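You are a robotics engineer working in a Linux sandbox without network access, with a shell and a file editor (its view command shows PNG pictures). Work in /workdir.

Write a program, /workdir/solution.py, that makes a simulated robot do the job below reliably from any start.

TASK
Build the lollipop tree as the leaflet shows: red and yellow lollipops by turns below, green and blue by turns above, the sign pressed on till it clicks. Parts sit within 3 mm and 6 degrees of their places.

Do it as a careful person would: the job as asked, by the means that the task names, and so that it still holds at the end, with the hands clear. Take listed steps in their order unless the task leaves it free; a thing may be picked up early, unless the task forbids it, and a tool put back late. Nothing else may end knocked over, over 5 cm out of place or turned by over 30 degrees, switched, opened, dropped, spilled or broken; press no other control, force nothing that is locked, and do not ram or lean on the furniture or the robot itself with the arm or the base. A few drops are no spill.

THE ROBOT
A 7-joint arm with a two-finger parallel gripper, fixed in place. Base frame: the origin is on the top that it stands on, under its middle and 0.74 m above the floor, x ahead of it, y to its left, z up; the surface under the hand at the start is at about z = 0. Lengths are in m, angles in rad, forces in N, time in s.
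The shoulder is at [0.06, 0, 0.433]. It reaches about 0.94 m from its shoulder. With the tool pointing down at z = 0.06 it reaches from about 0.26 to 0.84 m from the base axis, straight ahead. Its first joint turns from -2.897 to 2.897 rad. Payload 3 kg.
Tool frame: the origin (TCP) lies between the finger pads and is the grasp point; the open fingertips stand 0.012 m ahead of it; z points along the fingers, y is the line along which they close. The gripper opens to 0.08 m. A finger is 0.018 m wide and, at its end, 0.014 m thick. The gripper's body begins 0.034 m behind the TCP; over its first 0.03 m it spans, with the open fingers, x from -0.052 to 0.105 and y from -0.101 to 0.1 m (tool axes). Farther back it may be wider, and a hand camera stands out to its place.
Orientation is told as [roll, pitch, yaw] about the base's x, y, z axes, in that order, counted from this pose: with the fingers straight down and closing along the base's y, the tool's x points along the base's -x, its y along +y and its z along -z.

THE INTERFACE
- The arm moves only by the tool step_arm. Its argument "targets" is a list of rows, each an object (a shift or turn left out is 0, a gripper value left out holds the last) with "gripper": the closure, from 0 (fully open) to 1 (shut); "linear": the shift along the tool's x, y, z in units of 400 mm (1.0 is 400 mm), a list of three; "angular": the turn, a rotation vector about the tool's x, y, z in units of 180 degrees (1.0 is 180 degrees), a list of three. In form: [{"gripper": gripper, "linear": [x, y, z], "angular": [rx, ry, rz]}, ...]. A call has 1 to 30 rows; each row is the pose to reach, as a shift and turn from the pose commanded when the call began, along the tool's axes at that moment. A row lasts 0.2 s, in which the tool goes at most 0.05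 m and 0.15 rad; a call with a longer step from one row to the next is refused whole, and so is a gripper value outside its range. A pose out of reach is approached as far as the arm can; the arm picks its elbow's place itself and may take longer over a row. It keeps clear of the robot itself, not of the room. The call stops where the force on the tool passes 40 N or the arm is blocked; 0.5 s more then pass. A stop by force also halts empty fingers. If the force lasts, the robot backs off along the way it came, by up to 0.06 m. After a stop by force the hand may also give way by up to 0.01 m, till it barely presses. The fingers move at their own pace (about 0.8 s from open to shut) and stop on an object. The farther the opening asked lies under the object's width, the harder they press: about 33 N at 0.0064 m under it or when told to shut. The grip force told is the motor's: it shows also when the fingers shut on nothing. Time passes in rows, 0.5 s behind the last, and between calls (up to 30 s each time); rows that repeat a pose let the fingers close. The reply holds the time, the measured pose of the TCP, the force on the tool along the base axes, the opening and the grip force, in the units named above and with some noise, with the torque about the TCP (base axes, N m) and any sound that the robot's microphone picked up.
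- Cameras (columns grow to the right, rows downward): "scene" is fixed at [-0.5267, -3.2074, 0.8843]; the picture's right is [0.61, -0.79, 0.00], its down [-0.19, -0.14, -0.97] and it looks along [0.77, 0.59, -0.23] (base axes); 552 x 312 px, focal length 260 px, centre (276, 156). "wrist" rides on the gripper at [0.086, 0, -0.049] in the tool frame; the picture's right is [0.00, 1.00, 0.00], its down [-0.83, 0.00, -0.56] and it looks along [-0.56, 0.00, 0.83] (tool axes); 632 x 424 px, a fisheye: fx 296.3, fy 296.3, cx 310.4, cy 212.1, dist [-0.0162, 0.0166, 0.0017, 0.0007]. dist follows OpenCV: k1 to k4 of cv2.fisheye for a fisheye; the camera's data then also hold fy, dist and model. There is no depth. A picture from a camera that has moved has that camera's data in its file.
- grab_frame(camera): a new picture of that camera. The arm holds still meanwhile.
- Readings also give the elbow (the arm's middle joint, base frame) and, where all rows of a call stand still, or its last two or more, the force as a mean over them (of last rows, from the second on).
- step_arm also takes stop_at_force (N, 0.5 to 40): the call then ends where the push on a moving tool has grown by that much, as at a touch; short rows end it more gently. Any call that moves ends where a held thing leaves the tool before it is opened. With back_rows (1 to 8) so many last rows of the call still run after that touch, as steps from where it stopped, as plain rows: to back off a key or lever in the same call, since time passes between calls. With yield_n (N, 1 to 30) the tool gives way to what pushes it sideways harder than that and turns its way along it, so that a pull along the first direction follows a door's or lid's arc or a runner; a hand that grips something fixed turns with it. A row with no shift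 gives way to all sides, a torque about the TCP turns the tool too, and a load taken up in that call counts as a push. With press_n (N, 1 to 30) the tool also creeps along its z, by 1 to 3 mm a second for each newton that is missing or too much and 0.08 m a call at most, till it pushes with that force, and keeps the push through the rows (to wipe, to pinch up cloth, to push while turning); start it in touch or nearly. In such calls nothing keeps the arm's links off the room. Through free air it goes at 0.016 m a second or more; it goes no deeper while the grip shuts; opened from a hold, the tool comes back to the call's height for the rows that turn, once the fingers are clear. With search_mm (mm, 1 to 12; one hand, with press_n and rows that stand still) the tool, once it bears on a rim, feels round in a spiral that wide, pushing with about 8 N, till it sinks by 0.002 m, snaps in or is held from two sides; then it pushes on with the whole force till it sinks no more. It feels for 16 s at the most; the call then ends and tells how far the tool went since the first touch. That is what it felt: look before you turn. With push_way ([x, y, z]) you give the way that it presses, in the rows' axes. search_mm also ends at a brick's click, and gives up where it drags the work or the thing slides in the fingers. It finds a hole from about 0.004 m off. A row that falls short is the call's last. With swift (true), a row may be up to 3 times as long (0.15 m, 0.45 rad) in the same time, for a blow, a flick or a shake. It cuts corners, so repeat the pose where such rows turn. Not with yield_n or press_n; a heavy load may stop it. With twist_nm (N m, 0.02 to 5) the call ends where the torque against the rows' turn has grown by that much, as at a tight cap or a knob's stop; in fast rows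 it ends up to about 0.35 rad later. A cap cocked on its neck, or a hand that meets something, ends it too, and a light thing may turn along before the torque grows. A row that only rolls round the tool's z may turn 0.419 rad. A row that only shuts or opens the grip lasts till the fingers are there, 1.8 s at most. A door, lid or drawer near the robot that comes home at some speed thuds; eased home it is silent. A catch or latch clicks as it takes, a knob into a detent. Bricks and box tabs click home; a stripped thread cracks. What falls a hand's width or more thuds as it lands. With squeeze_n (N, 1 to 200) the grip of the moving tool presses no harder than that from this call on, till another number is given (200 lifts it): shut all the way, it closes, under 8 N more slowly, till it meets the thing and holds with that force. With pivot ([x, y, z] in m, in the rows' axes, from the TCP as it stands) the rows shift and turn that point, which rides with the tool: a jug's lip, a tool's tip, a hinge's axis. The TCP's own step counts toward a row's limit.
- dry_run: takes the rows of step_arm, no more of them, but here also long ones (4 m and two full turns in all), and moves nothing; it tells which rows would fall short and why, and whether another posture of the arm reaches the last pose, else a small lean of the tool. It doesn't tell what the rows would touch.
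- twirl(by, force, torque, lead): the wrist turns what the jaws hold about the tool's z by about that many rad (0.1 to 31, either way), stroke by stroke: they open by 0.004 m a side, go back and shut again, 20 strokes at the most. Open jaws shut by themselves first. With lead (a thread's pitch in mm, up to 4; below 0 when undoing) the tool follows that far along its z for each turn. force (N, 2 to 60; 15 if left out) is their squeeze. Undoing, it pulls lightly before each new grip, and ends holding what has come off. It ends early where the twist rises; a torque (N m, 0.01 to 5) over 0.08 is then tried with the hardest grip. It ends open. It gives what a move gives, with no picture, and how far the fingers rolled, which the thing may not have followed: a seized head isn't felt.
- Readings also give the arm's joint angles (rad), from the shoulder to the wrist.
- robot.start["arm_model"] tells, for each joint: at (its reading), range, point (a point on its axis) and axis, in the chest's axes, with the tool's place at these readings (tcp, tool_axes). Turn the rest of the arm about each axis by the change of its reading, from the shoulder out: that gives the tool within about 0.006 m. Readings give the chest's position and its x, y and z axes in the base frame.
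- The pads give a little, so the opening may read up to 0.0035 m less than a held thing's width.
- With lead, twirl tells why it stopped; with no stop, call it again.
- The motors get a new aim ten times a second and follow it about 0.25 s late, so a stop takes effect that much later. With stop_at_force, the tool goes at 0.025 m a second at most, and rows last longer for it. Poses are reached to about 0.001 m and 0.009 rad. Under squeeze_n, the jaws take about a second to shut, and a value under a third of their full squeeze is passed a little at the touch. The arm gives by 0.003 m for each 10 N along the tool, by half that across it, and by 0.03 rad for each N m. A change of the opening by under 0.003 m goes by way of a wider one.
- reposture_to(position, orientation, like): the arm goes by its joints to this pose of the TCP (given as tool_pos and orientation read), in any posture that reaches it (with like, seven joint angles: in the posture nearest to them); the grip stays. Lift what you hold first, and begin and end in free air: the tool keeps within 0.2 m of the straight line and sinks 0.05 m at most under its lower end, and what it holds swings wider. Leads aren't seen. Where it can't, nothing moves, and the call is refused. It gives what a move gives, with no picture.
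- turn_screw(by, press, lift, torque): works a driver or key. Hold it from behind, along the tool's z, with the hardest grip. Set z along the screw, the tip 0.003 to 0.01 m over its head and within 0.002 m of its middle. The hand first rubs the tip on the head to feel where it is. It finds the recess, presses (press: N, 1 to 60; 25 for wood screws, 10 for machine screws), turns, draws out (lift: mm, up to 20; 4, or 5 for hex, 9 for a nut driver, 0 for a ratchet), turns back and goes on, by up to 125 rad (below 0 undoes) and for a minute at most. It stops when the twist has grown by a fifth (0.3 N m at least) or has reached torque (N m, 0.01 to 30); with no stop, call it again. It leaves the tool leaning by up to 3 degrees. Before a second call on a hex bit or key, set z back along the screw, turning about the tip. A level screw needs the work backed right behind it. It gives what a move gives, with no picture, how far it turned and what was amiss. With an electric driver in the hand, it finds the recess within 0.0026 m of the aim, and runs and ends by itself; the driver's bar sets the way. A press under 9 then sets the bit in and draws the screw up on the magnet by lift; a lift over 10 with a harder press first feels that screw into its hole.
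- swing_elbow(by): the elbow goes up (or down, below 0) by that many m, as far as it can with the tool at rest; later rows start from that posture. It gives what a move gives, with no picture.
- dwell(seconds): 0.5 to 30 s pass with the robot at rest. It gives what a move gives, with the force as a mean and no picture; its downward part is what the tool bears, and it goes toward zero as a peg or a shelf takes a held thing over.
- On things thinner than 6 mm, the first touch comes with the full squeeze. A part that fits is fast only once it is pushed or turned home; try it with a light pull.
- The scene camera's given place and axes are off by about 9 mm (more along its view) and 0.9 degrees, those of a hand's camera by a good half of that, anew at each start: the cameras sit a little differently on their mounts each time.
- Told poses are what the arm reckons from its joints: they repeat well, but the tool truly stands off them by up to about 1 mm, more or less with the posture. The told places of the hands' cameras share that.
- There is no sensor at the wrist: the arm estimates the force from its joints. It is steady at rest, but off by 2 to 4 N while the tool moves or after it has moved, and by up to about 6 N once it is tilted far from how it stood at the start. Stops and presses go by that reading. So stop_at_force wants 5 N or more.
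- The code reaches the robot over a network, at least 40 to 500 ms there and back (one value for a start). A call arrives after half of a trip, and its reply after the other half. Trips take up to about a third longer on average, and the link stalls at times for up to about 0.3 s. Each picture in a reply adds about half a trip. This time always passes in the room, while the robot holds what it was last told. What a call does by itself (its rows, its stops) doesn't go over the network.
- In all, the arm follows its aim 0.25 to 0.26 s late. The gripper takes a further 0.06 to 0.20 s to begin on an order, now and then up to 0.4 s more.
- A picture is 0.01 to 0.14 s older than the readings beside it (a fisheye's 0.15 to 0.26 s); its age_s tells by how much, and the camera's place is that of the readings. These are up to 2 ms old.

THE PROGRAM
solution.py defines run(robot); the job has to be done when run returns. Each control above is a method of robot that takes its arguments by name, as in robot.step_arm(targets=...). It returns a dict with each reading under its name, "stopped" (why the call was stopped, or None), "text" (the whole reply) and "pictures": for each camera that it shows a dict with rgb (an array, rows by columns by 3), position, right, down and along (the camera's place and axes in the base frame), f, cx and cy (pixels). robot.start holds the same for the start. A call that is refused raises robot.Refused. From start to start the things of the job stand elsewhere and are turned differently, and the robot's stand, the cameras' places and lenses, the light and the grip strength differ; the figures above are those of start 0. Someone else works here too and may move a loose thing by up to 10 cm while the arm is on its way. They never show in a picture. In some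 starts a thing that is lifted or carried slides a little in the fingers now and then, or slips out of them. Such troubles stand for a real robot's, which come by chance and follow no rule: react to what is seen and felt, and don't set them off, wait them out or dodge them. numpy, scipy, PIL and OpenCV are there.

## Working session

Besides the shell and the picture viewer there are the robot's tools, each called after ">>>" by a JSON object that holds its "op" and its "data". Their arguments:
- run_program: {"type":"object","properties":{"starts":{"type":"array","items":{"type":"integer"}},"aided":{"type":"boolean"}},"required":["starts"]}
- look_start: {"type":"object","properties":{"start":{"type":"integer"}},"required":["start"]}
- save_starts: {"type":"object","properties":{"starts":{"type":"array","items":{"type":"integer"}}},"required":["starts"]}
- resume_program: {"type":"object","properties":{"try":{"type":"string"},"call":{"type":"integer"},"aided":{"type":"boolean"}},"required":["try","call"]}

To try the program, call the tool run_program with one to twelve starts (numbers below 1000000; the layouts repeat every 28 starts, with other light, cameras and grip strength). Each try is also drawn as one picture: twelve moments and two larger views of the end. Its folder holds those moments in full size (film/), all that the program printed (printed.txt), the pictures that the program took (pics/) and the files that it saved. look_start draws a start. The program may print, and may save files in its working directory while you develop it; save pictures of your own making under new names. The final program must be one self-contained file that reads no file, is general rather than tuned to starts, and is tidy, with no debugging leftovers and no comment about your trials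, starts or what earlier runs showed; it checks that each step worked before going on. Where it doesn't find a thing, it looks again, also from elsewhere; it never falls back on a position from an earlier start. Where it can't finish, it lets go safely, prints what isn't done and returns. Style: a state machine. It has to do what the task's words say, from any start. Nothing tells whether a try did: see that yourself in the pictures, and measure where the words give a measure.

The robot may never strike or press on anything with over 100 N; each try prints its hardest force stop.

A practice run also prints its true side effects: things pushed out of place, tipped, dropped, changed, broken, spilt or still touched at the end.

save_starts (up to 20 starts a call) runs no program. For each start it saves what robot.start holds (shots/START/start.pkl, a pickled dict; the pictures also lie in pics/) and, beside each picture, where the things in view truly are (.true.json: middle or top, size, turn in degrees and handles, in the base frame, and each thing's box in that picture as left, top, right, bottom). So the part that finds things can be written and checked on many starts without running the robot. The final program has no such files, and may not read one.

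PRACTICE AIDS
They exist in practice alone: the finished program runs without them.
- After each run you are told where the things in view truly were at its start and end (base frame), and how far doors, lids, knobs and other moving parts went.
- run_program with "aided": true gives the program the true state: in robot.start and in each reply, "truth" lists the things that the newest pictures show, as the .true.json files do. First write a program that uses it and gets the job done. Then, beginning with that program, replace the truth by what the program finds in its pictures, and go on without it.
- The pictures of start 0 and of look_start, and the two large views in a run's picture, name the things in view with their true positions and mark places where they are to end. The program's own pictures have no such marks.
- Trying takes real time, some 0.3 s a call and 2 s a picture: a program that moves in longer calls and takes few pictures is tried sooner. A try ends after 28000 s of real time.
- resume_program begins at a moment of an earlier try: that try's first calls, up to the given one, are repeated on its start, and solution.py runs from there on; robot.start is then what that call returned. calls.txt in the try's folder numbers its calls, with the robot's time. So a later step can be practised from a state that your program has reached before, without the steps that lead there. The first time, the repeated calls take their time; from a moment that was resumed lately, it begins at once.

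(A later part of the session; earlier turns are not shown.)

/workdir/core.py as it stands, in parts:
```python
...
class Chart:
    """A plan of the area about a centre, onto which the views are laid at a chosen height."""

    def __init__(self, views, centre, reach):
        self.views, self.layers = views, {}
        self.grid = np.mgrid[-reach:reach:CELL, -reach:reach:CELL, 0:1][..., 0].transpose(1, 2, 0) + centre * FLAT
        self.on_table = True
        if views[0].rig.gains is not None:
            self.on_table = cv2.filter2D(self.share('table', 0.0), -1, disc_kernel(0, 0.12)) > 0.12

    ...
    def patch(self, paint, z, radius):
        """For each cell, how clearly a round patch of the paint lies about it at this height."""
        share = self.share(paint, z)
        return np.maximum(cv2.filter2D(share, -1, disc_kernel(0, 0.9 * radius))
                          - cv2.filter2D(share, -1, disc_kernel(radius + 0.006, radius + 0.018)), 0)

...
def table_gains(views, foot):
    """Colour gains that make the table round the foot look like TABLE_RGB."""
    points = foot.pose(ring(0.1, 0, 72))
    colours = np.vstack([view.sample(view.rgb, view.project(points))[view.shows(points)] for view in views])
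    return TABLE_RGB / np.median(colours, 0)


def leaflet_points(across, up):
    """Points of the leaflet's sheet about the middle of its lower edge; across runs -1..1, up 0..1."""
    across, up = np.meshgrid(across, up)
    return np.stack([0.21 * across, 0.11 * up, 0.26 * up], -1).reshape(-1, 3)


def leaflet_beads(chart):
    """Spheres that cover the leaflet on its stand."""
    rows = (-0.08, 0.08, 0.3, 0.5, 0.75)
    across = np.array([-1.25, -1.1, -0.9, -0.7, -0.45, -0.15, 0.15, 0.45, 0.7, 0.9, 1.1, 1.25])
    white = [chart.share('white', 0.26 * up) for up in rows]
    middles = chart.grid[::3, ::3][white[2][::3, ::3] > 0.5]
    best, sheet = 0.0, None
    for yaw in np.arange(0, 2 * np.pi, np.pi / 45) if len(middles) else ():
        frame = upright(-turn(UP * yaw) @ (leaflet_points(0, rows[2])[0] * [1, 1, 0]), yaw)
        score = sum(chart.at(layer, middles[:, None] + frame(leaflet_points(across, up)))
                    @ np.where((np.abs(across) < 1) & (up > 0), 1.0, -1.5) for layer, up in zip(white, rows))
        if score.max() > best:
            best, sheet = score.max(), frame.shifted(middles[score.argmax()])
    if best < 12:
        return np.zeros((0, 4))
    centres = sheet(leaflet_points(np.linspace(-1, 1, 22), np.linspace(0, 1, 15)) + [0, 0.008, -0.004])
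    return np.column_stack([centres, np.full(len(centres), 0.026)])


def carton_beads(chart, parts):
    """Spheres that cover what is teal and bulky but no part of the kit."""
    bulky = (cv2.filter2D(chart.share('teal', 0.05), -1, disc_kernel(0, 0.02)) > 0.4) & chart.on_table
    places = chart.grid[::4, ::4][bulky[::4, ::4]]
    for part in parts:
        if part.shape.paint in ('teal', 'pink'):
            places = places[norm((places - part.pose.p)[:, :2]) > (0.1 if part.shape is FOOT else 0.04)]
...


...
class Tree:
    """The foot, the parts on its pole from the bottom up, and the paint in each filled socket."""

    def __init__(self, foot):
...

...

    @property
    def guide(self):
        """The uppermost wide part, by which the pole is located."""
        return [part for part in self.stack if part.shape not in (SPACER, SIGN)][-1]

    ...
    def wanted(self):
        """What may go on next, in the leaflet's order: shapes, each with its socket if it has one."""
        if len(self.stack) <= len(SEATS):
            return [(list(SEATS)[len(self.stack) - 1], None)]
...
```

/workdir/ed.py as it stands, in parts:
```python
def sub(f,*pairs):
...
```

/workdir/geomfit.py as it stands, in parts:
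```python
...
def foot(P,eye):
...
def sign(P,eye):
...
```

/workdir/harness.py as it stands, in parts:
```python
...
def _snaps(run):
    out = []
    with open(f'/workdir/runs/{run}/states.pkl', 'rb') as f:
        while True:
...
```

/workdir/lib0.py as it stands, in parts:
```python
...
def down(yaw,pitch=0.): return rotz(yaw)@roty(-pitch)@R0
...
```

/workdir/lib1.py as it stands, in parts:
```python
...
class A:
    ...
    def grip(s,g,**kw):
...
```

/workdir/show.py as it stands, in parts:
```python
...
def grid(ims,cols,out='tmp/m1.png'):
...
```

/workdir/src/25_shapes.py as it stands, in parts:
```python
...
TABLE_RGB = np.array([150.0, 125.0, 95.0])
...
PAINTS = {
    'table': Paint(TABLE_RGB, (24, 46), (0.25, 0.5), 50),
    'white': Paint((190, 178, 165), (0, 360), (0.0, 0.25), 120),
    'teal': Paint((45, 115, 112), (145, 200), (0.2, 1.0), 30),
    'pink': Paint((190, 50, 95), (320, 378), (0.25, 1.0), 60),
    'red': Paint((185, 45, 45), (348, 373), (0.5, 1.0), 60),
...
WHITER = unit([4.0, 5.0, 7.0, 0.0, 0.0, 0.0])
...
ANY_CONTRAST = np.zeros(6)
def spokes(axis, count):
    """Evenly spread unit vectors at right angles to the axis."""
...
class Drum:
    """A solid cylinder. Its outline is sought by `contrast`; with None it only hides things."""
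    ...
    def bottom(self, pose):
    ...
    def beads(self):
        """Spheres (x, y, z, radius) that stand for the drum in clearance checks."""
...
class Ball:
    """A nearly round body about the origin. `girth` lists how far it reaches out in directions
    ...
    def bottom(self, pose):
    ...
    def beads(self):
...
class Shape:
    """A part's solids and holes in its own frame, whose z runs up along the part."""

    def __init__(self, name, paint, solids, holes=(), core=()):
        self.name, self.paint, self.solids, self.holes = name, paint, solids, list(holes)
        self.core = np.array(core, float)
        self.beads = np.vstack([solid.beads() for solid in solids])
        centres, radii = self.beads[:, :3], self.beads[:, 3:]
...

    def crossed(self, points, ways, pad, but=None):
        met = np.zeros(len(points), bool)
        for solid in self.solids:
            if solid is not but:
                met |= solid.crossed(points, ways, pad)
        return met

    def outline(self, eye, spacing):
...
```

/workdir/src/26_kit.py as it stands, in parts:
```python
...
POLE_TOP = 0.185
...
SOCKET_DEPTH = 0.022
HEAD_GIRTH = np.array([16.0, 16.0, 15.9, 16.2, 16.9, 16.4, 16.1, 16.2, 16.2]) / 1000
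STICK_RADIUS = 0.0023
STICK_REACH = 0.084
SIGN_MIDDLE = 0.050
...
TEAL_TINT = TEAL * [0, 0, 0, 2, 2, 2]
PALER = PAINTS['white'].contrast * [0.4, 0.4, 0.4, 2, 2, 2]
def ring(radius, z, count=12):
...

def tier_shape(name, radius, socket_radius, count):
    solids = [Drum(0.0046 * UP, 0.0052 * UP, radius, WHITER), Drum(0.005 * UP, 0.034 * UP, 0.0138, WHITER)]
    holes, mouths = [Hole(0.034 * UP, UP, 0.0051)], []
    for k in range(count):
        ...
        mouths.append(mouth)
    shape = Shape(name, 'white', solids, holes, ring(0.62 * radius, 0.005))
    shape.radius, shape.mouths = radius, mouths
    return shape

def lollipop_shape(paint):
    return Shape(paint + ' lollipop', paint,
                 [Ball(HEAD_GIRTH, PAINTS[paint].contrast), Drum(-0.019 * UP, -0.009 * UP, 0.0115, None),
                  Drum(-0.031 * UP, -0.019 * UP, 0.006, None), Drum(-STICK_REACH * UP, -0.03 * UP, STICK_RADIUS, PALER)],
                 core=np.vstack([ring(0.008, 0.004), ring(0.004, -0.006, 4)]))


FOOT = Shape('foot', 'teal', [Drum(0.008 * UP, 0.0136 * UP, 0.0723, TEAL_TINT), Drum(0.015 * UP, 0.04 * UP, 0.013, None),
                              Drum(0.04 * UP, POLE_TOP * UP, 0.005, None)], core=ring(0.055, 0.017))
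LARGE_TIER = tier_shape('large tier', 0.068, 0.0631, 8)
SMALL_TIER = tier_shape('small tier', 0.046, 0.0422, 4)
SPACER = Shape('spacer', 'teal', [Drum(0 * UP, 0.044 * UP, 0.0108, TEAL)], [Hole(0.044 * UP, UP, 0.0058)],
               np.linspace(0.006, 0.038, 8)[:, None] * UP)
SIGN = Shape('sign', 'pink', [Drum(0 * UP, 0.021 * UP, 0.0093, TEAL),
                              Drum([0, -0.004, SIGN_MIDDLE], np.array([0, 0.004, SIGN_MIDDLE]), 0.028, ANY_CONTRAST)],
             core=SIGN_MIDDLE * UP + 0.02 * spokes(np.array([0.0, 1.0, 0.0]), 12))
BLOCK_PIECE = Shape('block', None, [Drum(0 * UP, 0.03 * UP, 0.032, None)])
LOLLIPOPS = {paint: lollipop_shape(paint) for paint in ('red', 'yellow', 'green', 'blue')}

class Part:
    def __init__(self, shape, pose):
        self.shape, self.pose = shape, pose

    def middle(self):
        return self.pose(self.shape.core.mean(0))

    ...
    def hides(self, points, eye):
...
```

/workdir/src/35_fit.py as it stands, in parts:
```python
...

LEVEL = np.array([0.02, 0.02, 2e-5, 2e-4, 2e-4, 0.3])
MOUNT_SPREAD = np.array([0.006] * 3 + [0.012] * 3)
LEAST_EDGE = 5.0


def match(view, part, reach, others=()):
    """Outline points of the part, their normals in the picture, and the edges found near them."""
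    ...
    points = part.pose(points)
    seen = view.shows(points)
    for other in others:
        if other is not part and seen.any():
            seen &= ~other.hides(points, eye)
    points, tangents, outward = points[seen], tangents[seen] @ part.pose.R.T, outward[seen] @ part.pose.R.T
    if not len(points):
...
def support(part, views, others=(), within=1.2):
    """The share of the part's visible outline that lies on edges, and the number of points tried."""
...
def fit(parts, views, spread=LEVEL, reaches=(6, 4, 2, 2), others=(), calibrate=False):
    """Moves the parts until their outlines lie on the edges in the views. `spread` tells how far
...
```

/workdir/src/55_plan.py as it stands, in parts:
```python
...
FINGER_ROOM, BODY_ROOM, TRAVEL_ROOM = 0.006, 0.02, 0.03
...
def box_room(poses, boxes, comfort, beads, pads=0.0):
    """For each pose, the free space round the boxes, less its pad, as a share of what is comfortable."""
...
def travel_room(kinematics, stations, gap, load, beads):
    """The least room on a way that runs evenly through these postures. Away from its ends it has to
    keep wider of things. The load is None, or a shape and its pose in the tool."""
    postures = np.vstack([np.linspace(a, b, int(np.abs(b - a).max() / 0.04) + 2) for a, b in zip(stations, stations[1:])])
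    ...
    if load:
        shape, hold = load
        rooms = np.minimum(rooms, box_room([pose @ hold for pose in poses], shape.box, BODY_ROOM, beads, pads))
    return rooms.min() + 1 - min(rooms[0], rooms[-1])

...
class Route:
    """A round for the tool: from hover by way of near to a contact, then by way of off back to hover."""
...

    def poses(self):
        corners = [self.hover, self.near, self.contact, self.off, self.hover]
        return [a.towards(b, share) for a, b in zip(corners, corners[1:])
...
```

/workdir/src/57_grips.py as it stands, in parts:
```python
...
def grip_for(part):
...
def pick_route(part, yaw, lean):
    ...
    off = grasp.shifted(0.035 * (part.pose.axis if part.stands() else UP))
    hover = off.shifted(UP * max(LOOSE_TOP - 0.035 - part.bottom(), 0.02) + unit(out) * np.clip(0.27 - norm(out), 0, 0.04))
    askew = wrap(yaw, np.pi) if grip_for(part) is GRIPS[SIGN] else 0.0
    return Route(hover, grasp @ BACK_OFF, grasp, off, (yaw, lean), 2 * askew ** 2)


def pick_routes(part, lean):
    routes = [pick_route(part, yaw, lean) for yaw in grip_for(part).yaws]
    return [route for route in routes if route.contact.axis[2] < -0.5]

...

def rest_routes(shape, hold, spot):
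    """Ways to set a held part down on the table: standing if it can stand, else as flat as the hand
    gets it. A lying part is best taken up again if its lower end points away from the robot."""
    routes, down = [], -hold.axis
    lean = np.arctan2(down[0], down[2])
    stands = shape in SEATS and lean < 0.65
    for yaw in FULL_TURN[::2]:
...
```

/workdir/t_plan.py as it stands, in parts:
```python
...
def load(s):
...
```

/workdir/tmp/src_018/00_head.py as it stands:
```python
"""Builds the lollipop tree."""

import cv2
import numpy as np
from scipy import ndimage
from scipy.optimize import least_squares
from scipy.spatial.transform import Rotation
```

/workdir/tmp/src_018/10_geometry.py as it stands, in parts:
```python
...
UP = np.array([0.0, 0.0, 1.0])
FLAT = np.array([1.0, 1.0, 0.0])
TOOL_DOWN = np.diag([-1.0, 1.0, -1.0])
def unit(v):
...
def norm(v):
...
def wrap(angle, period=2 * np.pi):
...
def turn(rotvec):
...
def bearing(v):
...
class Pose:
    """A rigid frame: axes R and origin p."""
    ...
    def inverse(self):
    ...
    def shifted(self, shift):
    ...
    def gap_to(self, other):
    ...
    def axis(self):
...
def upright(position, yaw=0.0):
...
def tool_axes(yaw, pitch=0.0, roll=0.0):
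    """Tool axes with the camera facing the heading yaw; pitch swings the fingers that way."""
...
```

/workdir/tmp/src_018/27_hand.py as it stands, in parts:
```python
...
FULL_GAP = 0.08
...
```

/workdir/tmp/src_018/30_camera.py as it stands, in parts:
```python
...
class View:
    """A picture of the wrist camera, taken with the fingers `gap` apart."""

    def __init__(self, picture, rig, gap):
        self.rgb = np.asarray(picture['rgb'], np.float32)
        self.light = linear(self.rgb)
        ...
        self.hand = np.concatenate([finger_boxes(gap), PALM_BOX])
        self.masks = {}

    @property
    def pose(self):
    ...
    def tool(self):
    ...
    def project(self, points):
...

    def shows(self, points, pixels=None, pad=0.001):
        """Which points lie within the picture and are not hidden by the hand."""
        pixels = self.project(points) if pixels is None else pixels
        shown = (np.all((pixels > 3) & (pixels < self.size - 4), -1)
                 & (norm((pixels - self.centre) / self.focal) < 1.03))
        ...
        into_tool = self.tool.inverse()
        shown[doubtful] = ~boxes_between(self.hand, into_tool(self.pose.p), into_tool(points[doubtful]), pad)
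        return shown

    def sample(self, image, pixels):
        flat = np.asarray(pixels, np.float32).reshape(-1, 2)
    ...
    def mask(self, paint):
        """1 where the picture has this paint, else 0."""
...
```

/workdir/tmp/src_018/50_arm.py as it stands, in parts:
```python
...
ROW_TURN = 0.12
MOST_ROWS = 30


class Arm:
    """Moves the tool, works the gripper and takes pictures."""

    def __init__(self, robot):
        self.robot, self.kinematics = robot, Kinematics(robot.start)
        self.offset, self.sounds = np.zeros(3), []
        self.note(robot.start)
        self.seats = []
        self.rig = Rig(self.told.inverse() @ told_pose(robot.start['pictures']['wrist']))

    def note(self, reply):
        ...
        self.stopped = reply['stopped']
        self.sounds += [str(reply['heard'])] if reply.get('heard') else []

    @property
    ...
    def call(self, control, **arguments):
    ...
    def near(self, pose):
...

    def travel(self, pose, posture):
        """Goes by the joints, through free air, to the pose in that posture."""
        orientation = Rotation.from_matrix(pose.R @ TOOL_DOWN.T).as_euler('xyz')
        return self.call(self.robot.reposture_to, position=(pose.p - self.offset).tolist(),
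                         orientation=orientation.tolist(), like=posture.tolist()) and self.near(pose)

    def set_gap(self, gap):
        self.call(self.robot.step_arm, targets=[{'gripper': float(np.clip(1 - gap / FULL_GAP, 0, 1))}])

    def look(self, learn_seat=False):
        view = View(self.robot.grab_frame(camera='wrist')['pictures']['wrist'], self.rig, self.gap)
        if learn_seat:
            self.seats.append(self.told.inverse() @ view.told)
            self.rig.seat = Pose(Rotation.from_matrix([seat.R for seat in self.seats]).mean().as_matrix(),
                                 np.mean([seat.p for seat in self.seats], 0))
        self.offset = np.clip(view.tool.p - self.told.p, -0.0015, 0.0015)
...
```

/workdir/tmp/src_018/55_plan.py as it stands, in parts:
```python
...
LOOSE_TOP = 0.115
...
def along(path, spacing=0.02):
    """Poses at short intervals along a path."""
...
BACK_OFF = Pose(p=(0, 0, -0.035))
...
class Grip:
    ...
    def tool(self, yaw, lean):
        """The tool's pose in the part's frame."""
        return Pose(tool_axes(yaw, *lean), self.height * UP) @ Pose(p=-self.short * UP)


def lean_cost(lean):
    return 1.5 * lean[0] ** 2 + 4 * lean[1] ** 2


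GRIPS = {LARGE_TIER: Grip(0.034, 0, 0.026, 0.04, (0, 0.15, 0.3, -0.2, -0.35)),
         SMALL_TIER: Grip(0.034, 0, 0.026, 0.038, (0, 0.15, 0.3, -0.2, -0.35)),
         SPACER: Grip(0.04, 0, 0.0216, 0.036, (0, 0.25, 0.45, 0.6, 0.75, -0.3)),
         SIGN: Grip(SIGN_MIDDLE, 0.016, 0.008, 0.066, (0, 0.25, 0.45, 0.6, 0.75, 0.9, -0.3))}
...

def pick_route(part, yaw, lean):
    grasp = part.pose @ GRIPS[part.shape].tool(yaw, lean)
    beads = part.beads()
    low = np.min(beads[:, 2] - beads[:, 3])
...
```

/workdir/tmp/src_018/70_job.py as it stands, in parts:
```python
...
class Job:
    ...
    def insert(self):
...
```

```bash
cd /workdir; python3 - <<'E'
from ed import sub
sub('src/00_head.py','from scipy.optimize import least_squares\n','','import cv2\n','import copy\n\nimport cv2\n')
sub('src/25_shapes.py',
'''    """A part's solids and holes in its own frame, whose z runs up along the part."""

    def __init__(self, name, paint, solids, holes=(), core=()):
        self.name, self.paint, self.solids, self.holes = name, paint, solids, list(holes)
        self.core = np.array(core, float)
''','''    """A part's solids and holes in its own frame, whose z runs up along the part. The core points
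    show its paint, over a patch of about the radius `size`. The tail is a second paint with its
    points, which tells how the part lies. It looks the same again after a turn by `period`."""

    def __init__(self, name, paint, solids, holes=(), core=(), size=0.0, tail=None, period=0.0):
        self.name, self.paint, self.solids, self.holes = name, paint, solids, list(holes)
        self.core, self.size, self.tail, self.period = np.array(core, float), size, tail, period
''',
'''    def crossed(self, points, ways, pad, but=None):
        met = np.zeros(len(points), bool)
        for solid in self.solids:
            if solid is not but:
                met |= solid.crossed(points, ways, pad)
        return met
''','''    def spins(self):
        """Turns about its axis from which a fit reaches any other."""
        return np.arange(-self.period / 2, self.period / 2 - 0.01, np.pi / 16) if self.period else [0.0]

    def crossed(self, points, ways, pad):
        return np.any([solid.crossed(points, ways, pad) for solid in self.solids], 0)
''')
sub('src/26_kit.py',
'''def tier_shape(name, radius, socket_radius, count):
    solids = [Drum(0.0046 * UP, 0.0052 * UP, radius, WHITER), Drum(0.005 * UP, 0.034 * UP, 0.0138, WHITER)]
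''','''def along_axis(low, high, count=8):
    return np.linspace(low, high, count)[:, None] * UP


def tier_shape(name, radius, socket_radius, count):
    solids = [Drum(0.0046 * UP, 0.0052 * UP, radius, WHITER), Drum(0 * UP, 0.004 * UP, 0.013, None),
              Drum(0.005 * UP, 0.034 * UP, 0.0138, WHITER)]
''',
'''    shape = Shape(name, 'white', solids, holes, ring(0.62 * radius, 0.005))
    shape.radius, shape.mouths = radius, mouths
''','''    shape = Shape(name, 'white', solids, holes, ring(0.62 * radius, 0.005), radius, period=2 * np.pi / count)
    shape.mouths = mouths
''',
'''    return Shape(paint + ' lollipop', paint,
                 [Ball(HEAD_GIRTH, PAINTS[paint].contrast), Drum(-0.019 * UP, -0.009 * UP, 0.0115, None),
                  Drum(-0.031 * UP, -0.019 * UP, 0.006, None), Drum(-STICK_REACH * UP, -0.03 * UP, STICK_RADIUS, PALER)],
                 core=np.vstack([ring(0.008, 0.004), ring(0.004, -0.006, 4)]))
''','''    solids = [Ball(HEAD_GIRTH, PAINTS[paint].contrast), Drum(-0.019 * UP, -0.009 * UP, 0.0115, None),
              Drum(-0.031 * UP, -0.019 * UP, 0.006, None), Drum(-STICK_REACH * UP, -0.03 * UP, STICK_RADIUS, PALER)]
    return Shape(paint + ' lollipop', paint, solids, core=np.vstack([ring(0.008, 0.002), ring(0.004, -0.006, 4)]),
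                 size=0.014, tail=('white', along_axis(-0.08, -0.035)))
''',
'''FOOT = Shape('foot', 'teal', [Drum(0.008 * UP, 0.0136 * UP, 0.0723, TEAL_TINT), Drum(0.015 * UP, 0.04 * UP, 0.013, None),
                              Drum(0.04 * UP, POLE_TOP * UP, 0.005, None)], core=ring(0.055, 0.017))
''','''FOOT = Shape('foot', 'teal', [Drum(0.008 * UP, 0.0136 * UP, 0.0723, TEAL_TINT), Drum(0.015 * UP, 0.04 * UP, 0.013, None),
                              Drum(0.04 * UP, POLE_TOP * UP, 0.005, None)], core=ring(0.055, 0.017), size=0.07)
POLE_END = Shape('pole end', None, [Drum(0 * UP, 0.022 * UP, 0.005, ANY_CONTRAST)], core=along_axis(0, 0.022))
''',
'''               np.linspace(0.006, 0.038, 8)[:, None] * UP)
''','''               along_axis(0.006, 0.038), 0.011, ('teal', along_axis(0.002, 0.042)))
''',
'''             core=SIGN_MIDDLE * UP + 0.02 * spokes(np.array([0.0, 1.0, 0.0]), 12))
''','''             core=SIGN_MIDDLE * UP + 0.02 * spokes(np.array([0.0, 1.0, 0.0]), 12), size=0.02,
             tail=('teal', along_axis(0.003, 0.018)), period=np.pi)
''',
'''class Part:
    def __init__(self, shape, pose):
        self.shape, self.pose = shape, pose
''','''class Part:
    """A shape in a pose. It is astray if it no longer stands as it was laid out."""

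    def __init__(self, shape, pose, astray=False):
        self.shape, self.pose, self.astray = shape, pose, astray
''')
sub('src/30_camera.py',
'''    """A picture of the wrist camera, taken with the fingers `gap` apart."""

    def __init__(self, picture, rig, gap):
''','''    """A picture of the wrist camera, taken with the fingers `gap` apart. The load is what they
    hold, as a part in the tool's frame."""

    def __init__(self, picture, rig, gap, load=None):
''',
'''        self.masks = {}

''','''        self.load, self.masks = load, {}

    def of_load(self):
        """The same picture in the tool's frame, for measuring the load."""
        view = copy.copy(self)
        view.told, view.load = self.rig.seat, None
        return view

''',
'''        """Which points lie within the picture and are not hidden by the hand."""''','''        """Which points lie within the picture and are not hidden by the hand or its load."""''',
'''        return shown

''','''        if self.load:
            shown[shown] = ~self.load.hides(into_tool(points[shown]), into_tool(self.pose.p))
        return shown

''')
E
cat > src/40_find.py <<'E'
# ---------------------------------------------------------------- finding things

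CELL = 0.004
BOARD_TOP = 0.012
HEAD_IN_BLOCK = 0.089
FALLEN_HEIGHTS = (0.006, 0.016, 0.028, 0.044, 0.064)
NO_BEADS = np.zeros((0, 4))


def disc_kernel(inner, outer):
    steps = np.arange(-np.ceil(outer / CELL), np.ceil(outer / CELL) + 1) * CELL
    radius = np.hypot(*np.meshgrid(steps, steps))
    kernel = ((radius >= inner) & (radius <= outer)).astype(np.float32)
    return kernel / kernel.sum()


def paint_share(paint, points, views, sightings=None):
    """For each point, the share of the views that see the paint there."""
    sightings = sightings or [view.sight(points) for view in views]
    seen = sum(view.sample(view.mask(paint), pixels) * shown for view, (pixels, shown) in zip(views, sightings))
    count = sum(shown.astype(np.float32) for _, shown in sightings)
    return seen / np.maximum(count, min(len(views), 2))


class Chart:
    """A plan of the area about a centre, onto which the views are laid at a chosen height."""

    def __init__(self, views, centre, reach):
        self.views, self.layers = views, {}
        self.grid = np.mgrid[-reach:reach:CELL, -reach:reach:CELL, 0:1][..., 0].transpose(1, 2, 0) + centre * FLAT
        self.on_table = True
        if views[0].rig.gains is not None:
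            self.on_table = cv2.filter2D(self.share('table', 0.0), -1, disc_kernel(0, 0.12)) > 0.12

    def share(self, paint, z):
        if z not in self.layers:
            self.layers[z] = [view.sight(self.grid + z * UP) for view in self.views]
        return paint_share(paint, self.grid, self.views, self.layers[z])

    def patch(self, paint, z, radius):
        """For each cell, how clearly a round patch of the paint lies about it at this height."""
        share = self.share(paint, z)
        return np.maximum(cv2.filter2D(share, -1, disc_kernel(0, 0.9 * radius))
                          - cv2.filter2D(share, -1, disc_kernel(radius + 0.006, radius + 0.018)), 0)

    def peaks(self, score, apart, least, most):
        peak = (score >= ndimage.maximum_filter(score, 2 * int(apart / CELL) + 1)) & (score > least) & self.on_table
        return self.grid[peak][np.argsort(-score[peak])[:most]]

    def at(self, layer, points):
        cells = np.rint((points[..., :2] - self.grid[0, 0, :2]) / CELL).astype(int)
        return np.pad(layer, 1)[tuple(np.moveaxis(np.clip(cells + 1, 0, np.add(layer.shape, 1)), -1, 0))]


def standing_places(shape, chart, base=0.0):
    """Places where the part may stand as it was laid out; for a tier, at the height `base`."""
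    if shape is FOOT:
        return chart.peaks(chart.patch('teal', 0.015, shape.size), 0.07, 0.3, 3)
    if shape in (LARGE_TIER, SMALL_TIER):
        return chart.peaks(chart.patch('white', base + 0.008, shape.size), 0.04, 0.15, 2) + base * UP
    if shape is SPACER:
        return chart.peaks(chart.patch('teal', BOARD_TOP + 0.024, shape.size), 0.012, 0.1, 6) + BOARD_TOP * UP
    if shape is SIGN:
        sleeve = 0.1 + chart.patch('teal', BOARD_TOP + 0.01, 0.01)
        return chart.peaks(sleeve * chart.patch('pink', BOARD_TOP + SIGN_MIDDLE, shape.size), 0.02, 0.01, 3) + BOARD_TOP * UP
    return chart.peaks(chart.patch(shape.paint, HEAD_IN_BLOCK, shape.size), 0.014, 0.15, 6) + HEAD_IN_BLOCK * UP


def fallen_places(shape, chart):
    """Places where the middle of the part may be, if it has come down anyhow."""
    scores = np.array([chart.patch(shape.paint, z, shape.size) for z in FALLEN_HEIGHTS])
    places = chart.peaks(scores.max(0), 0.02, 0.12, 8)
    return places + np.take(FALLEN_HEIGHTS, np.argmax([chart.at(score, places) for score in scores], 0))[:, None] * UP


def fallen_poses(shape, middle, views):
    """The poses about this middle that best agree with the paint of the part's tail."""
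    centred = Pose(p=-shape.core.mean(0))
    if not shape.tail:
        return [upright(middle, yaw) @ centred for yaw in shape.spins()]
    paint, points = shape.tail
    best = []
    for tilt in (0.0, 0.7, 0.95, 1.2, 1.41, 1.65):
        poses = [upright(middle, yaw) @ Pose(turn([tilt, 0, 0])) @ centred for yaw in np.arange(72) * np.pi / 36]
        if Part(shape, poses[0]).bottom() > -0.01:
            shares = paint_share(paint, np.array([pose(points) for pose in poses]), views).mean(1)
            best += [poses[shares.argmax()]] if tilt else poses[:36:6]
    return best


def table_gains(views, foot):
    """Colour gains that make the table round the foot look like TABLE_RGB."""
    points = foot.pose(ring(0.1, 0, 72))
    colours = np.vstack([view.sample(view.rgb, view.project(points))[view.shows(points)] for view in views])
    return TABLE_RGB / np.median(colours, 0)


def leaflet_points(across, up):
    """Points of the leaflet's sheet about the middle of its lower edge; across runs -1..1, up 0..1."""
    across, up = np.meshgrid(across, up)
    return np.stack([0.21 * across, 0.11 * up, 0.26 * up], -1).reshape(-1, 3)


def leaflet_beads(chart):
    """Spheres that cover the leaflet on its stand."""
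    rows = (-0.08, 0.08, 0.3, 0.5, 0.75)
    across = np.array([-1.25, -1.1, -0.9, -0.7, -0.45, -0.15, 0.15, 0.45, 0.7, 0.9, 1.1, 1.25])
    white = [chart.share('white', 0.26 * up) for up in rows]
    middles = chart.grid[::3, ::3][white[2][::3, ::3] > 0.5]
    best, sheet = 0.0, None
    for yaw in np.arange(0, 2 * np.pi, np.pi / 45) if len(middles) else ():
        frame = upright(-turn(UP * yaw) @ (leaflet_points(0, rows[2])[0] * [1, 1, 0]), yaw)
        score = sum(chart.at(layer, middles[:, None] + frame(leaflet_points(across, up)))
                    @ np.where((np.abs(across) < 1) & (up > 0), 1.0, -1.5) for layer, up in zip(white, rows))
        if score.max() > best:
            best, sheet = score.max(), frame.shifted(middles[score.argmax()])
    if best < 12:
        return NO_BEADS
    centres = sheet(leaflet_points(np.linspace(-1, 1, 22), np.linspace(0, 1, 15)) + [0, 0.008, -0.004])
    return np.column_stack([centres, np.full(len(centres), 0.026)])


def carton_beads(chart, parts):
    """Spheres that cover what is teal and bulky but no part of the kit."""
    bulky = (cv2.filter2D(chart.share('teal', 0.05), -1, disc_kernel(0, 0.02)) > 0.4) & chart.on_table
    places = chart.grid[::4, ::4][bulky[::4, ::4]]
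    for part in parts:
        if part.shape.paint in ('teal', 'pink'):
            places = places[norm((places - part.middle())[:, :2]) > (0.1 if part.shape is FOOT else 0.04)]
    return np.vstack([np.column_stack([places + z * UP, np.full(len(places), 0.025)]) for z in (0.04, 0.08)])


def free_spots(chart, beads):
    """Places on the table with nothing near them, the most open ones first."""
    bare = cv2.filter2D(chart.share('table', 0.0), -1, disc_kernel(0, 0.11))[::8, ::8]
    places, bare = chart.grid[::8, ::8][bare > 0.7], bare[bare > 0.7]
    room = np.min(norm((places[:, None] - beads[:, :3]) * FLAT) - beads[:, 3], 1)
    merit = np.minimum(room, 0.13) + 0.3 * bare - 0.3 * np.maximum(np.abs(norm(places) - 0.55) - 0.08, 0)
    return places[np.argsort(-merit)[:8]]
E
python3 - <<'E'
import os; os.chdir('/workdir')
from ed import sub
sub('src/30_camera.py',
'''    def shows(self, points, pixels=None, pad=0.001):
        """Which points lie within the picture and are not hidden by the hand or its load."""
        pixels = self.project(points) if pixels is None else pixels
''','''    def sight(self, points):
        """The points' pixels, and which of them lie within the picture, clear of the hand and its load."""
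        pixels = self.project(points).astype(np.float32)
''','into_tool(points[doubtful]), pad)','into_tool(points[doubtful]), 0.001)',
'''        return shown

''','''        return pixels, shown

    def shows(self, points, others=()):
        """Which points are in sight and not hidden by the other parts."""
        shown = self.sight(points)[1]
        for other in others:
            if shown.any():
                shown &= ~other.hides(points, self.pose.p)
        return shown

''')
sub('src/35_fit.py',
'''    seen = view.shows(points)
    for other in others:
        if other is not part and seen.any():
            seen &= ~other.hides(points, eye)
''','''    seen = view.shows(points, others)
''',
'''LEVEL = np.array([0.02, 0.02, 2e-5, 2e-4, 2e-4, 0.3])
''','''LEVEL = np.array([0.02, 0.02, 2e-5, 2e-4, 2e-4, 0.3])
STANDING = np.array([0.01, 0.01, 0.0004, 0.01, 0.01, 0.2])
ANYHOW = np.array([0.008, 0.008, 0.008, 0.2, 0.2, 0.2])
ON_POLE = np.array([0.005, 0.005, 0.0004, 0.03, 0.03, 0.1])
IN_HAND = np.array([0.0005, 0.0005, 0.0005, 0.04, 0.04, 0.1])
''')
open('src/35_fit.py','a').write('''

def paint_samples(part, views, others=()):
    """For each sight of one of the part's core points, whether it shows the part's paint."""
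    points = part.pose(part.shape.core)
    return np.concatenate([view.sample(view.mask(part.shape.paint), view.project(points))[view.shows(points, others)]
                           for view in views])


def painted(part, views, others=()):
    samples = paint_samples(part, views, others)
    return samples.sum() / max(len(samples), 1)


def likeness(part, views, others=(), within=1.2):
    """From 0 to 1: how well outline and colour bear out that the part is there."""
    share, tried = support(part, views, others, within)
    return share * min(tried / 20, 1) * min(painted(part, views, others) / 0.4, 1)


def best_fit(shape, poses, views, others=(), spread=LEVEL, reaches=(8, 5, 3, 2), within=2.0):
    """The part fitted from the most promising of these poses, and its likeness."""
    parts = [Part(shape, pose) for pose in poses]
    for part in parts:
        fit([part], views, spread, reaches[:2], others)
    best = parts[0] if len(parts) == 1 else max(parts, key=lambda part: likeness(part, views, others, 1.5 * within))
    fit([best], views, spread, reaches[2:], others)
    return best, likeness(best, views, others, within)


def gauged(load, view):
    """The load as the picture shows it in the fingers, where it may have slid; None if it isn't seen."""
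    views = [view.of_load()]
    found, score = best_fit(load.shape, [load.pose], views, spread=IN_HAND)
    if score < 0.75:
        slides = [Pose(turn([0, pivot, 0]), (x, 0, z)) @ load.pose for pivot in (0, 0.15, -0.15, 0.3, -0.3)
                  for x in (0, 0.008, -0.008) for z in (0, 0.008, 0.016, 0.024)]
        slid, better = best_fit(load.shape, slides, views, spread=IN_HAND * [4, 1, 4, 2, 2, 1])
        if better > score + 0.1:
            found, score = slid, better
    return found if score > 0.3 else None
''')
E
cat > src/45_tree.py <<'E'
# ---------------------------------------------------------------- the tree

SEATS = {LARGE_TIER: 0.040, SPACER: 0.074, SMALL_TIER: 0.118, SIGN: 0.169}
TIER_PAINTS = {LARGE_TIER: ('red', 'yellow'), SMALL_TIER: ('green', 'blue')}


class Tree:
    """The foot, the parts on its pole from the bottom up, and the paint in each filled socket.
    A socket is a tier's shape and an index."""

    def __init__(self, foot):
        self.stack, self.filled = [foot], {}

    def part(self, shape):
        return next(part for part in self.stack if part.shape is shape)

    @property
    def guide(self):
        """The uppermost wide part, by which the pole is located."""
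        return [part for part in self.stack if part.shape not in (SPACER, SIGN)][-1]

    def unstacked(self):
        return list(SEATS)[len(self.stack) - 1:]

    def seat(self, shape, yaw=0.0):
        return upright(self.guide.pose.p * FLAT + SEATS.get(shape, 0.0) * UP, yaw)

    def lollipop_seat(self, tier, index, level=False):
        pose = self.part(tier).pose
        pose = upright(pose.p * FLAT + SEATS[tier] * UP, pose.yaw) if level else pose
        return pose @ tier.mouths[index] @ Pose(p=(0, 0, STICK_REACH - SOCKET_DEPTH))

    def lollipop(self, socket, paint):
        return Part(LOLLIPOPS[paint], self.lollipop_seat(*socket))

    def parts(self, but=None):
        lollipops = [self.lollipop(*entry) for entry in self.filled.items()]
        return [part for part in self.stack if part is not but] + lollipops

    def bearing_from_sign(self, socket):
        return bearing(self.lollipop_seat(*socket, level=True).axis) - self.part(SIGN).pose.yaw

    def paint_for(self, socket):
        """By turns, and as the leaflet shows from above: reds and greens in line with the sign."""
        tier, index = socket
        first, second = TIER_PAINTS[tier]
        for (other_tier, other), paint in self.filled.items():
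            if other_tier is tier:
                return first if (paint == first) == ((index - other) % 2 == 0) else second
        return first if abs(wrap(self.bearing_from_sign(socket), 2 * tier.period)) < tier.period / 2 else second

    def twist(self, socket):
        """How far the socket's tier, which turns freely, has to be turned to stand as in the leaflet."""
        tier = socket[0]
        due = TIER_PAINTS[tier].index(self.paint_for(socket)) * tier.period
        return wrap(due - self.bearing_from_sign(socket), 2 * tier.period)

    def wanted(self):
        """What may go on next, in the leaflet's order: shapes, each with its socket if it has one.
        Sockets on the robot's side, which leave the arm the least choice, come first."""
        for shape in self.unstacked():
            return [(shape, None)]
        for tier in TIER_PAINTS:
            sockets = [(tier, index) for index in range(len(tier.mouths)) if (tier, index) not in self.filled]
            if sockets:
                sockets.sort(key=lambda socket: norm(self.lollipop_seat(*socket).p))
                return [(LOLLIPOPS[self.paint_for(socket)], socket) for socket in sockets]
        return []

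    def lacking(self):
        """How many parts of each shape are not on the tree yet."""
        counts = {shape: 1 for shape in self.unstacked()}
        for tier, paints in TIER_PAINTS.items():
            for paint in paints:
                counts[LOLLIPOPS[paint]] = len(tier.mouths) // 2 - list(self.filled.values()).count(paint)
        return {shape: count for shape, count in counts.items() if count > 0}

    def measure(self, shape, yaw, views, others):
        """The part of this shape as the views show it at its seat, and its likeness."""
        spread = ON_POLE if shape in TIER_PAINTS else LEVEL
        found, score = best_fit(shape, [self.seat(shape, yaw)], views, others, spread)
        if score < 0.8 and shape.period:
            spun = best_fit(shape, [self.seat(shape, yaw + spin) for spin in shape.spins()], views, others, spread)
            found, score = max((found, score), spun, key=lambda entry: entry[1])
        return found, score

    def shift_to(self, part, pose):
        """Gives one of its parts a new pose and takes the rest along."""
        shift = (pose.p - part.pose.p) * FLAT
        for other in self.stack:
            other.pose = other.pose.shifted(shift)
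        part.pose = pose

    def track(self, part, views):
        """Measures one of its parts anew. Tells whether it is as expected, or None if it is hidden."""
        others = self.parts(but=part)
        if len(paint_samples(part, views, others)) < 2 or support(part, views, others)[1] < 40:
            return None
        found, score = self.measure(part.shape, part.pose.yaw, views, others)
        if score < 0.5:
            return False
        self.shift_to(part, found.pose)
        heads = [other for other in self.parts() if other.shape.paint in TIER_PAINTS.get(part.shape, ())]
        samples = [sample for head in heads for sample in paint_samples(head, views, self.stack)]
        return len(samples) < 12 or bool(np.mean(samples) > 0.3)

    def take_on(self, shape, yaw, views):
        """Adds the shape to the stack if the views show it at its seat, and tells so."""
        found, score = self.measure(shape, yaw, views, self.parts())
        if score < 0.5 or norm(found.pose.p - self.seat(shape).p) > 0.005:
            return False
        self.stack.append(Part(shape, self.seat(shape, found.pose.yaw)))
        return True

    def fill(self, socket, paint, views):
        """Notes the lollipop in the socket if the views show it there, and tells so."""
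        if painted(self.lollipop(socket, paint), views, self.stack) > 0.45:
            self.filled[socket] = paint
        return self.filled.get(socket) == paint

    def locate(self, chart, clicked):
        """Finds the tree on the chart and reads anew what is on it; tells whether it was found."""
        views = chart.views
        for shape in self.unstacked()[:1]:
            if shape is not SIGN or clicked:
                self.take_on(shape, 0.0, views)
        guide = self.guide
        places = [guide.pose.p, *standing_places(guide.shape, chart, SEATS.get(guide.shape, 0.0))]
        poses = [upright(place, guide.pose.yaw + spin) for place in places for spin in guide.shape.spins()]
        found, score = best_fit(guide.shape, poses, views)
        if score < 0.4:
            return False
        self.shift_to(guide, found.pose)
        self.filled = {}
        for part in self.stack[:0:-1]:
            if part.shape.period:
                others = self.parts(but=part)
                part.pose = self.seat(part.shape, self.measure(part.shape, part.pose.yaw, views, others)[0].pose.yaw)
            for paint in TIER_PAINTS.get(part.shape, ()):
                for index in range(len(part.shape.mouths)):
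                    self.fill((part.shape, index), paint, views)
        return True
E
python3 - <<'E'
import os; os.chdir('/workdir')
from ed import sub
sub('src/50_arm.py',
'''MOST_ROWS = 30
''','''MOST_ROWS = 30
LONGEST_HOP = np.array([1.1, 0.9, 1.1, 1.1, 1.5, 1.5, 2.6])
''',
'''    """Moves the tool, works the gripper and takes pictures."""
''','''    """Moves the tool, works the gripper and takes pictures. Its load is the part that it holds,
    in the tool's frame."""
''',
'''        self.offset, self.sounds = np.zeros(3), []
        self.note(robot.start)
        self.seats = []
''','''        self.offset, self.heard, self.load, self.seats = np.zeros(3), '', None, []
        self.note(robot.start)
''',
'''        self.sounds += [str(reply['heard'])] if reply.get('heard') else []
''','''        self.heard += f" {reply.get('heard') or ''}".rstrip()
''',
'''    def travel(self, pose, posture):
        """Goes by the joints, through free air, to the pose in that posture."""
        orientation = Rotation.from_matrix(pose.R @ TOOL_DOWN.T).as_euler('xyz')
        return self.call(self.robot.reposture_to, position=(pose.p - self.offset).tolist(),
                         orientation=orientation.tolist(), like=posture.tolist()) and self.near(pose)
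''','''    def travel(self, postures):
        """Goes by the joints through the postures, in hops so short that they are taken as planned."""
        for start, end in zip(postures, postures[1:]):
            hops = int(np.ceil(np.max((np.abs(end - start) - 0.005) / LONGEST_HOP)))
            for posture in np.linspace(start, end, hops + 1)[1:]:
                pose = self.kinematics.poses(posture)[0]
                orientation = Rotation.from_matrix(pose.R @ TOOL_DOWN.T).as_euler('xyz')
                if not self.call(self.robot.reposture_to, position=pose.p.tolist(), orientation=orientation.tolist(),
                                 like=posture.tolist()):
                    return False
        return True
''',
'''    def set_gap(self, gap):
        self.call(self.robot.step_arm, targets=[{'gripper': float(np.clip(1 - gap / FULL_GAP, 0, 1))}])
''','''    def set_gap(self, gap):
        """Opens or shuts the fingers; tells whether they got there."""
        self.call(self.robot.step_arm, targets=[{'gripper': float(np.clip(1 - gap / FULL_GAP, 0, 1))}])
        return abs(self.gap - gap) < 0.003

    def heard_click(self):
        """Whether a catch has been heard to take, and not to give way since."""
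        return max(self.heard.rfind('snap'), self.heard.rfind('click')) > self.heard.rfind('pop')
''',
'self.rig, self.gap)','self.rig, self.gap, self.load)')
sub('src/55_plan.py',
'''keep wider of things. The load is None, or a shape and its pose in the tool."""''','''keep wider of things."""''',
'''        shape, hold = load
        rooms = np.minimum(rooms, box_room([pose @ hold for pose in poses], shape.box, BODY_ROOM, beads, pads))
''','''        carried = [pose @ load.pose for pose in poses]
        rooms = np.minimum(rooms, box_room(carried, load.shape.box, BODY_ROOM, beads, pads))
''',
'''    def poses(self):
        corners''','''    def resembles(self, other):
        distance, angle = self.contact.gap_to(other.contact)
        return distance < 0.02 and angle < 0.45

    def poses(self):
        corners''')
sub('src/57_grips.py',
'''def pick_route(part, yaw, lean):
    grasp = part.pose @ grip_for(part).tool(yaw, lean)
''','''def pick_route(part, grip, yaw, lean):
    grasp = part.pose @ grip.tool(yaw, lean)
''',
'''    hover = off.shifted(UP * max(LOOSE_TOP - 0.035 - part.bottom(), 0.02) + unit(out) * np.clip(0.27 - norm(out), 0, 0.04))
    askew = wrap(yaw, np.pi) if grip_for(part) is GRIPS[SIGN] else 0.0
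    return Route(hover, grasp @ BACK_OFF, grasp, off, (yaw, lean), 2 * askew ** 2)
''','''    rise = max(LOOSE_TOP - 0.035 - part.bottom(), 0.02)
    hover = off.shifted(rise * UP + unit(out) * np.clip(0.27 - norm(out), 0, 0.04))
    return Route(hover, grasp @ BACK_OFF, grasp, off, (grip, yaw, lean), 2 * grip.askew(yaw) ** 2)
''',
'''    routes = [pick_route(part, yaw, lean) for yaw in grip_for(part).yaws]
''','''    grip = grip_for(part)
    routes = [pick_route(part, grip, yaw, lean) for yaw in grip.yaws]
''',
'''Pose(p=-self.short * UP)

''','''Pose(p=-self.short * UP)

    def askew(self, yaw):
        """How far the closing fingers turn the part, which they do to the sign's flat disc."""
        return wrap(yaw, np.pi) if self is GRIPS[SIGN] else 0.0

''',
'''def rest_routes(shape, hold, spot):''','''def rest_routes(load, spot):''',
'''    routes, down = [], -hold.axis
    lean = np.arctan2(down[0], down[2])
''','''    routes, shape, hold = [], load.shape, load.pose
    lean = np.arctan2(-hold.axis[0], -hold.axis[2])
''')
E
python3 - <<'E'
import numpy as np,sys
sys.path.insert(0,'/workdir')
exec(open('/workdir/src/00_head.py').read()+open('/workdir/src/10_geometry.py').read())
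T=Pose(tool_axes(0,0.6)); hold=T.inverse(); print(T.axis,T.R[:,0],hold.axis,np.arctan2(-hold.axis[0],-hold.axis[2]))
E
```

```text
[ 0.56464247  0.         -0.82533561] [-0.82533561  0.         -0.56464247] [-0.56464247  0.         -0.82533561] 0.6
```

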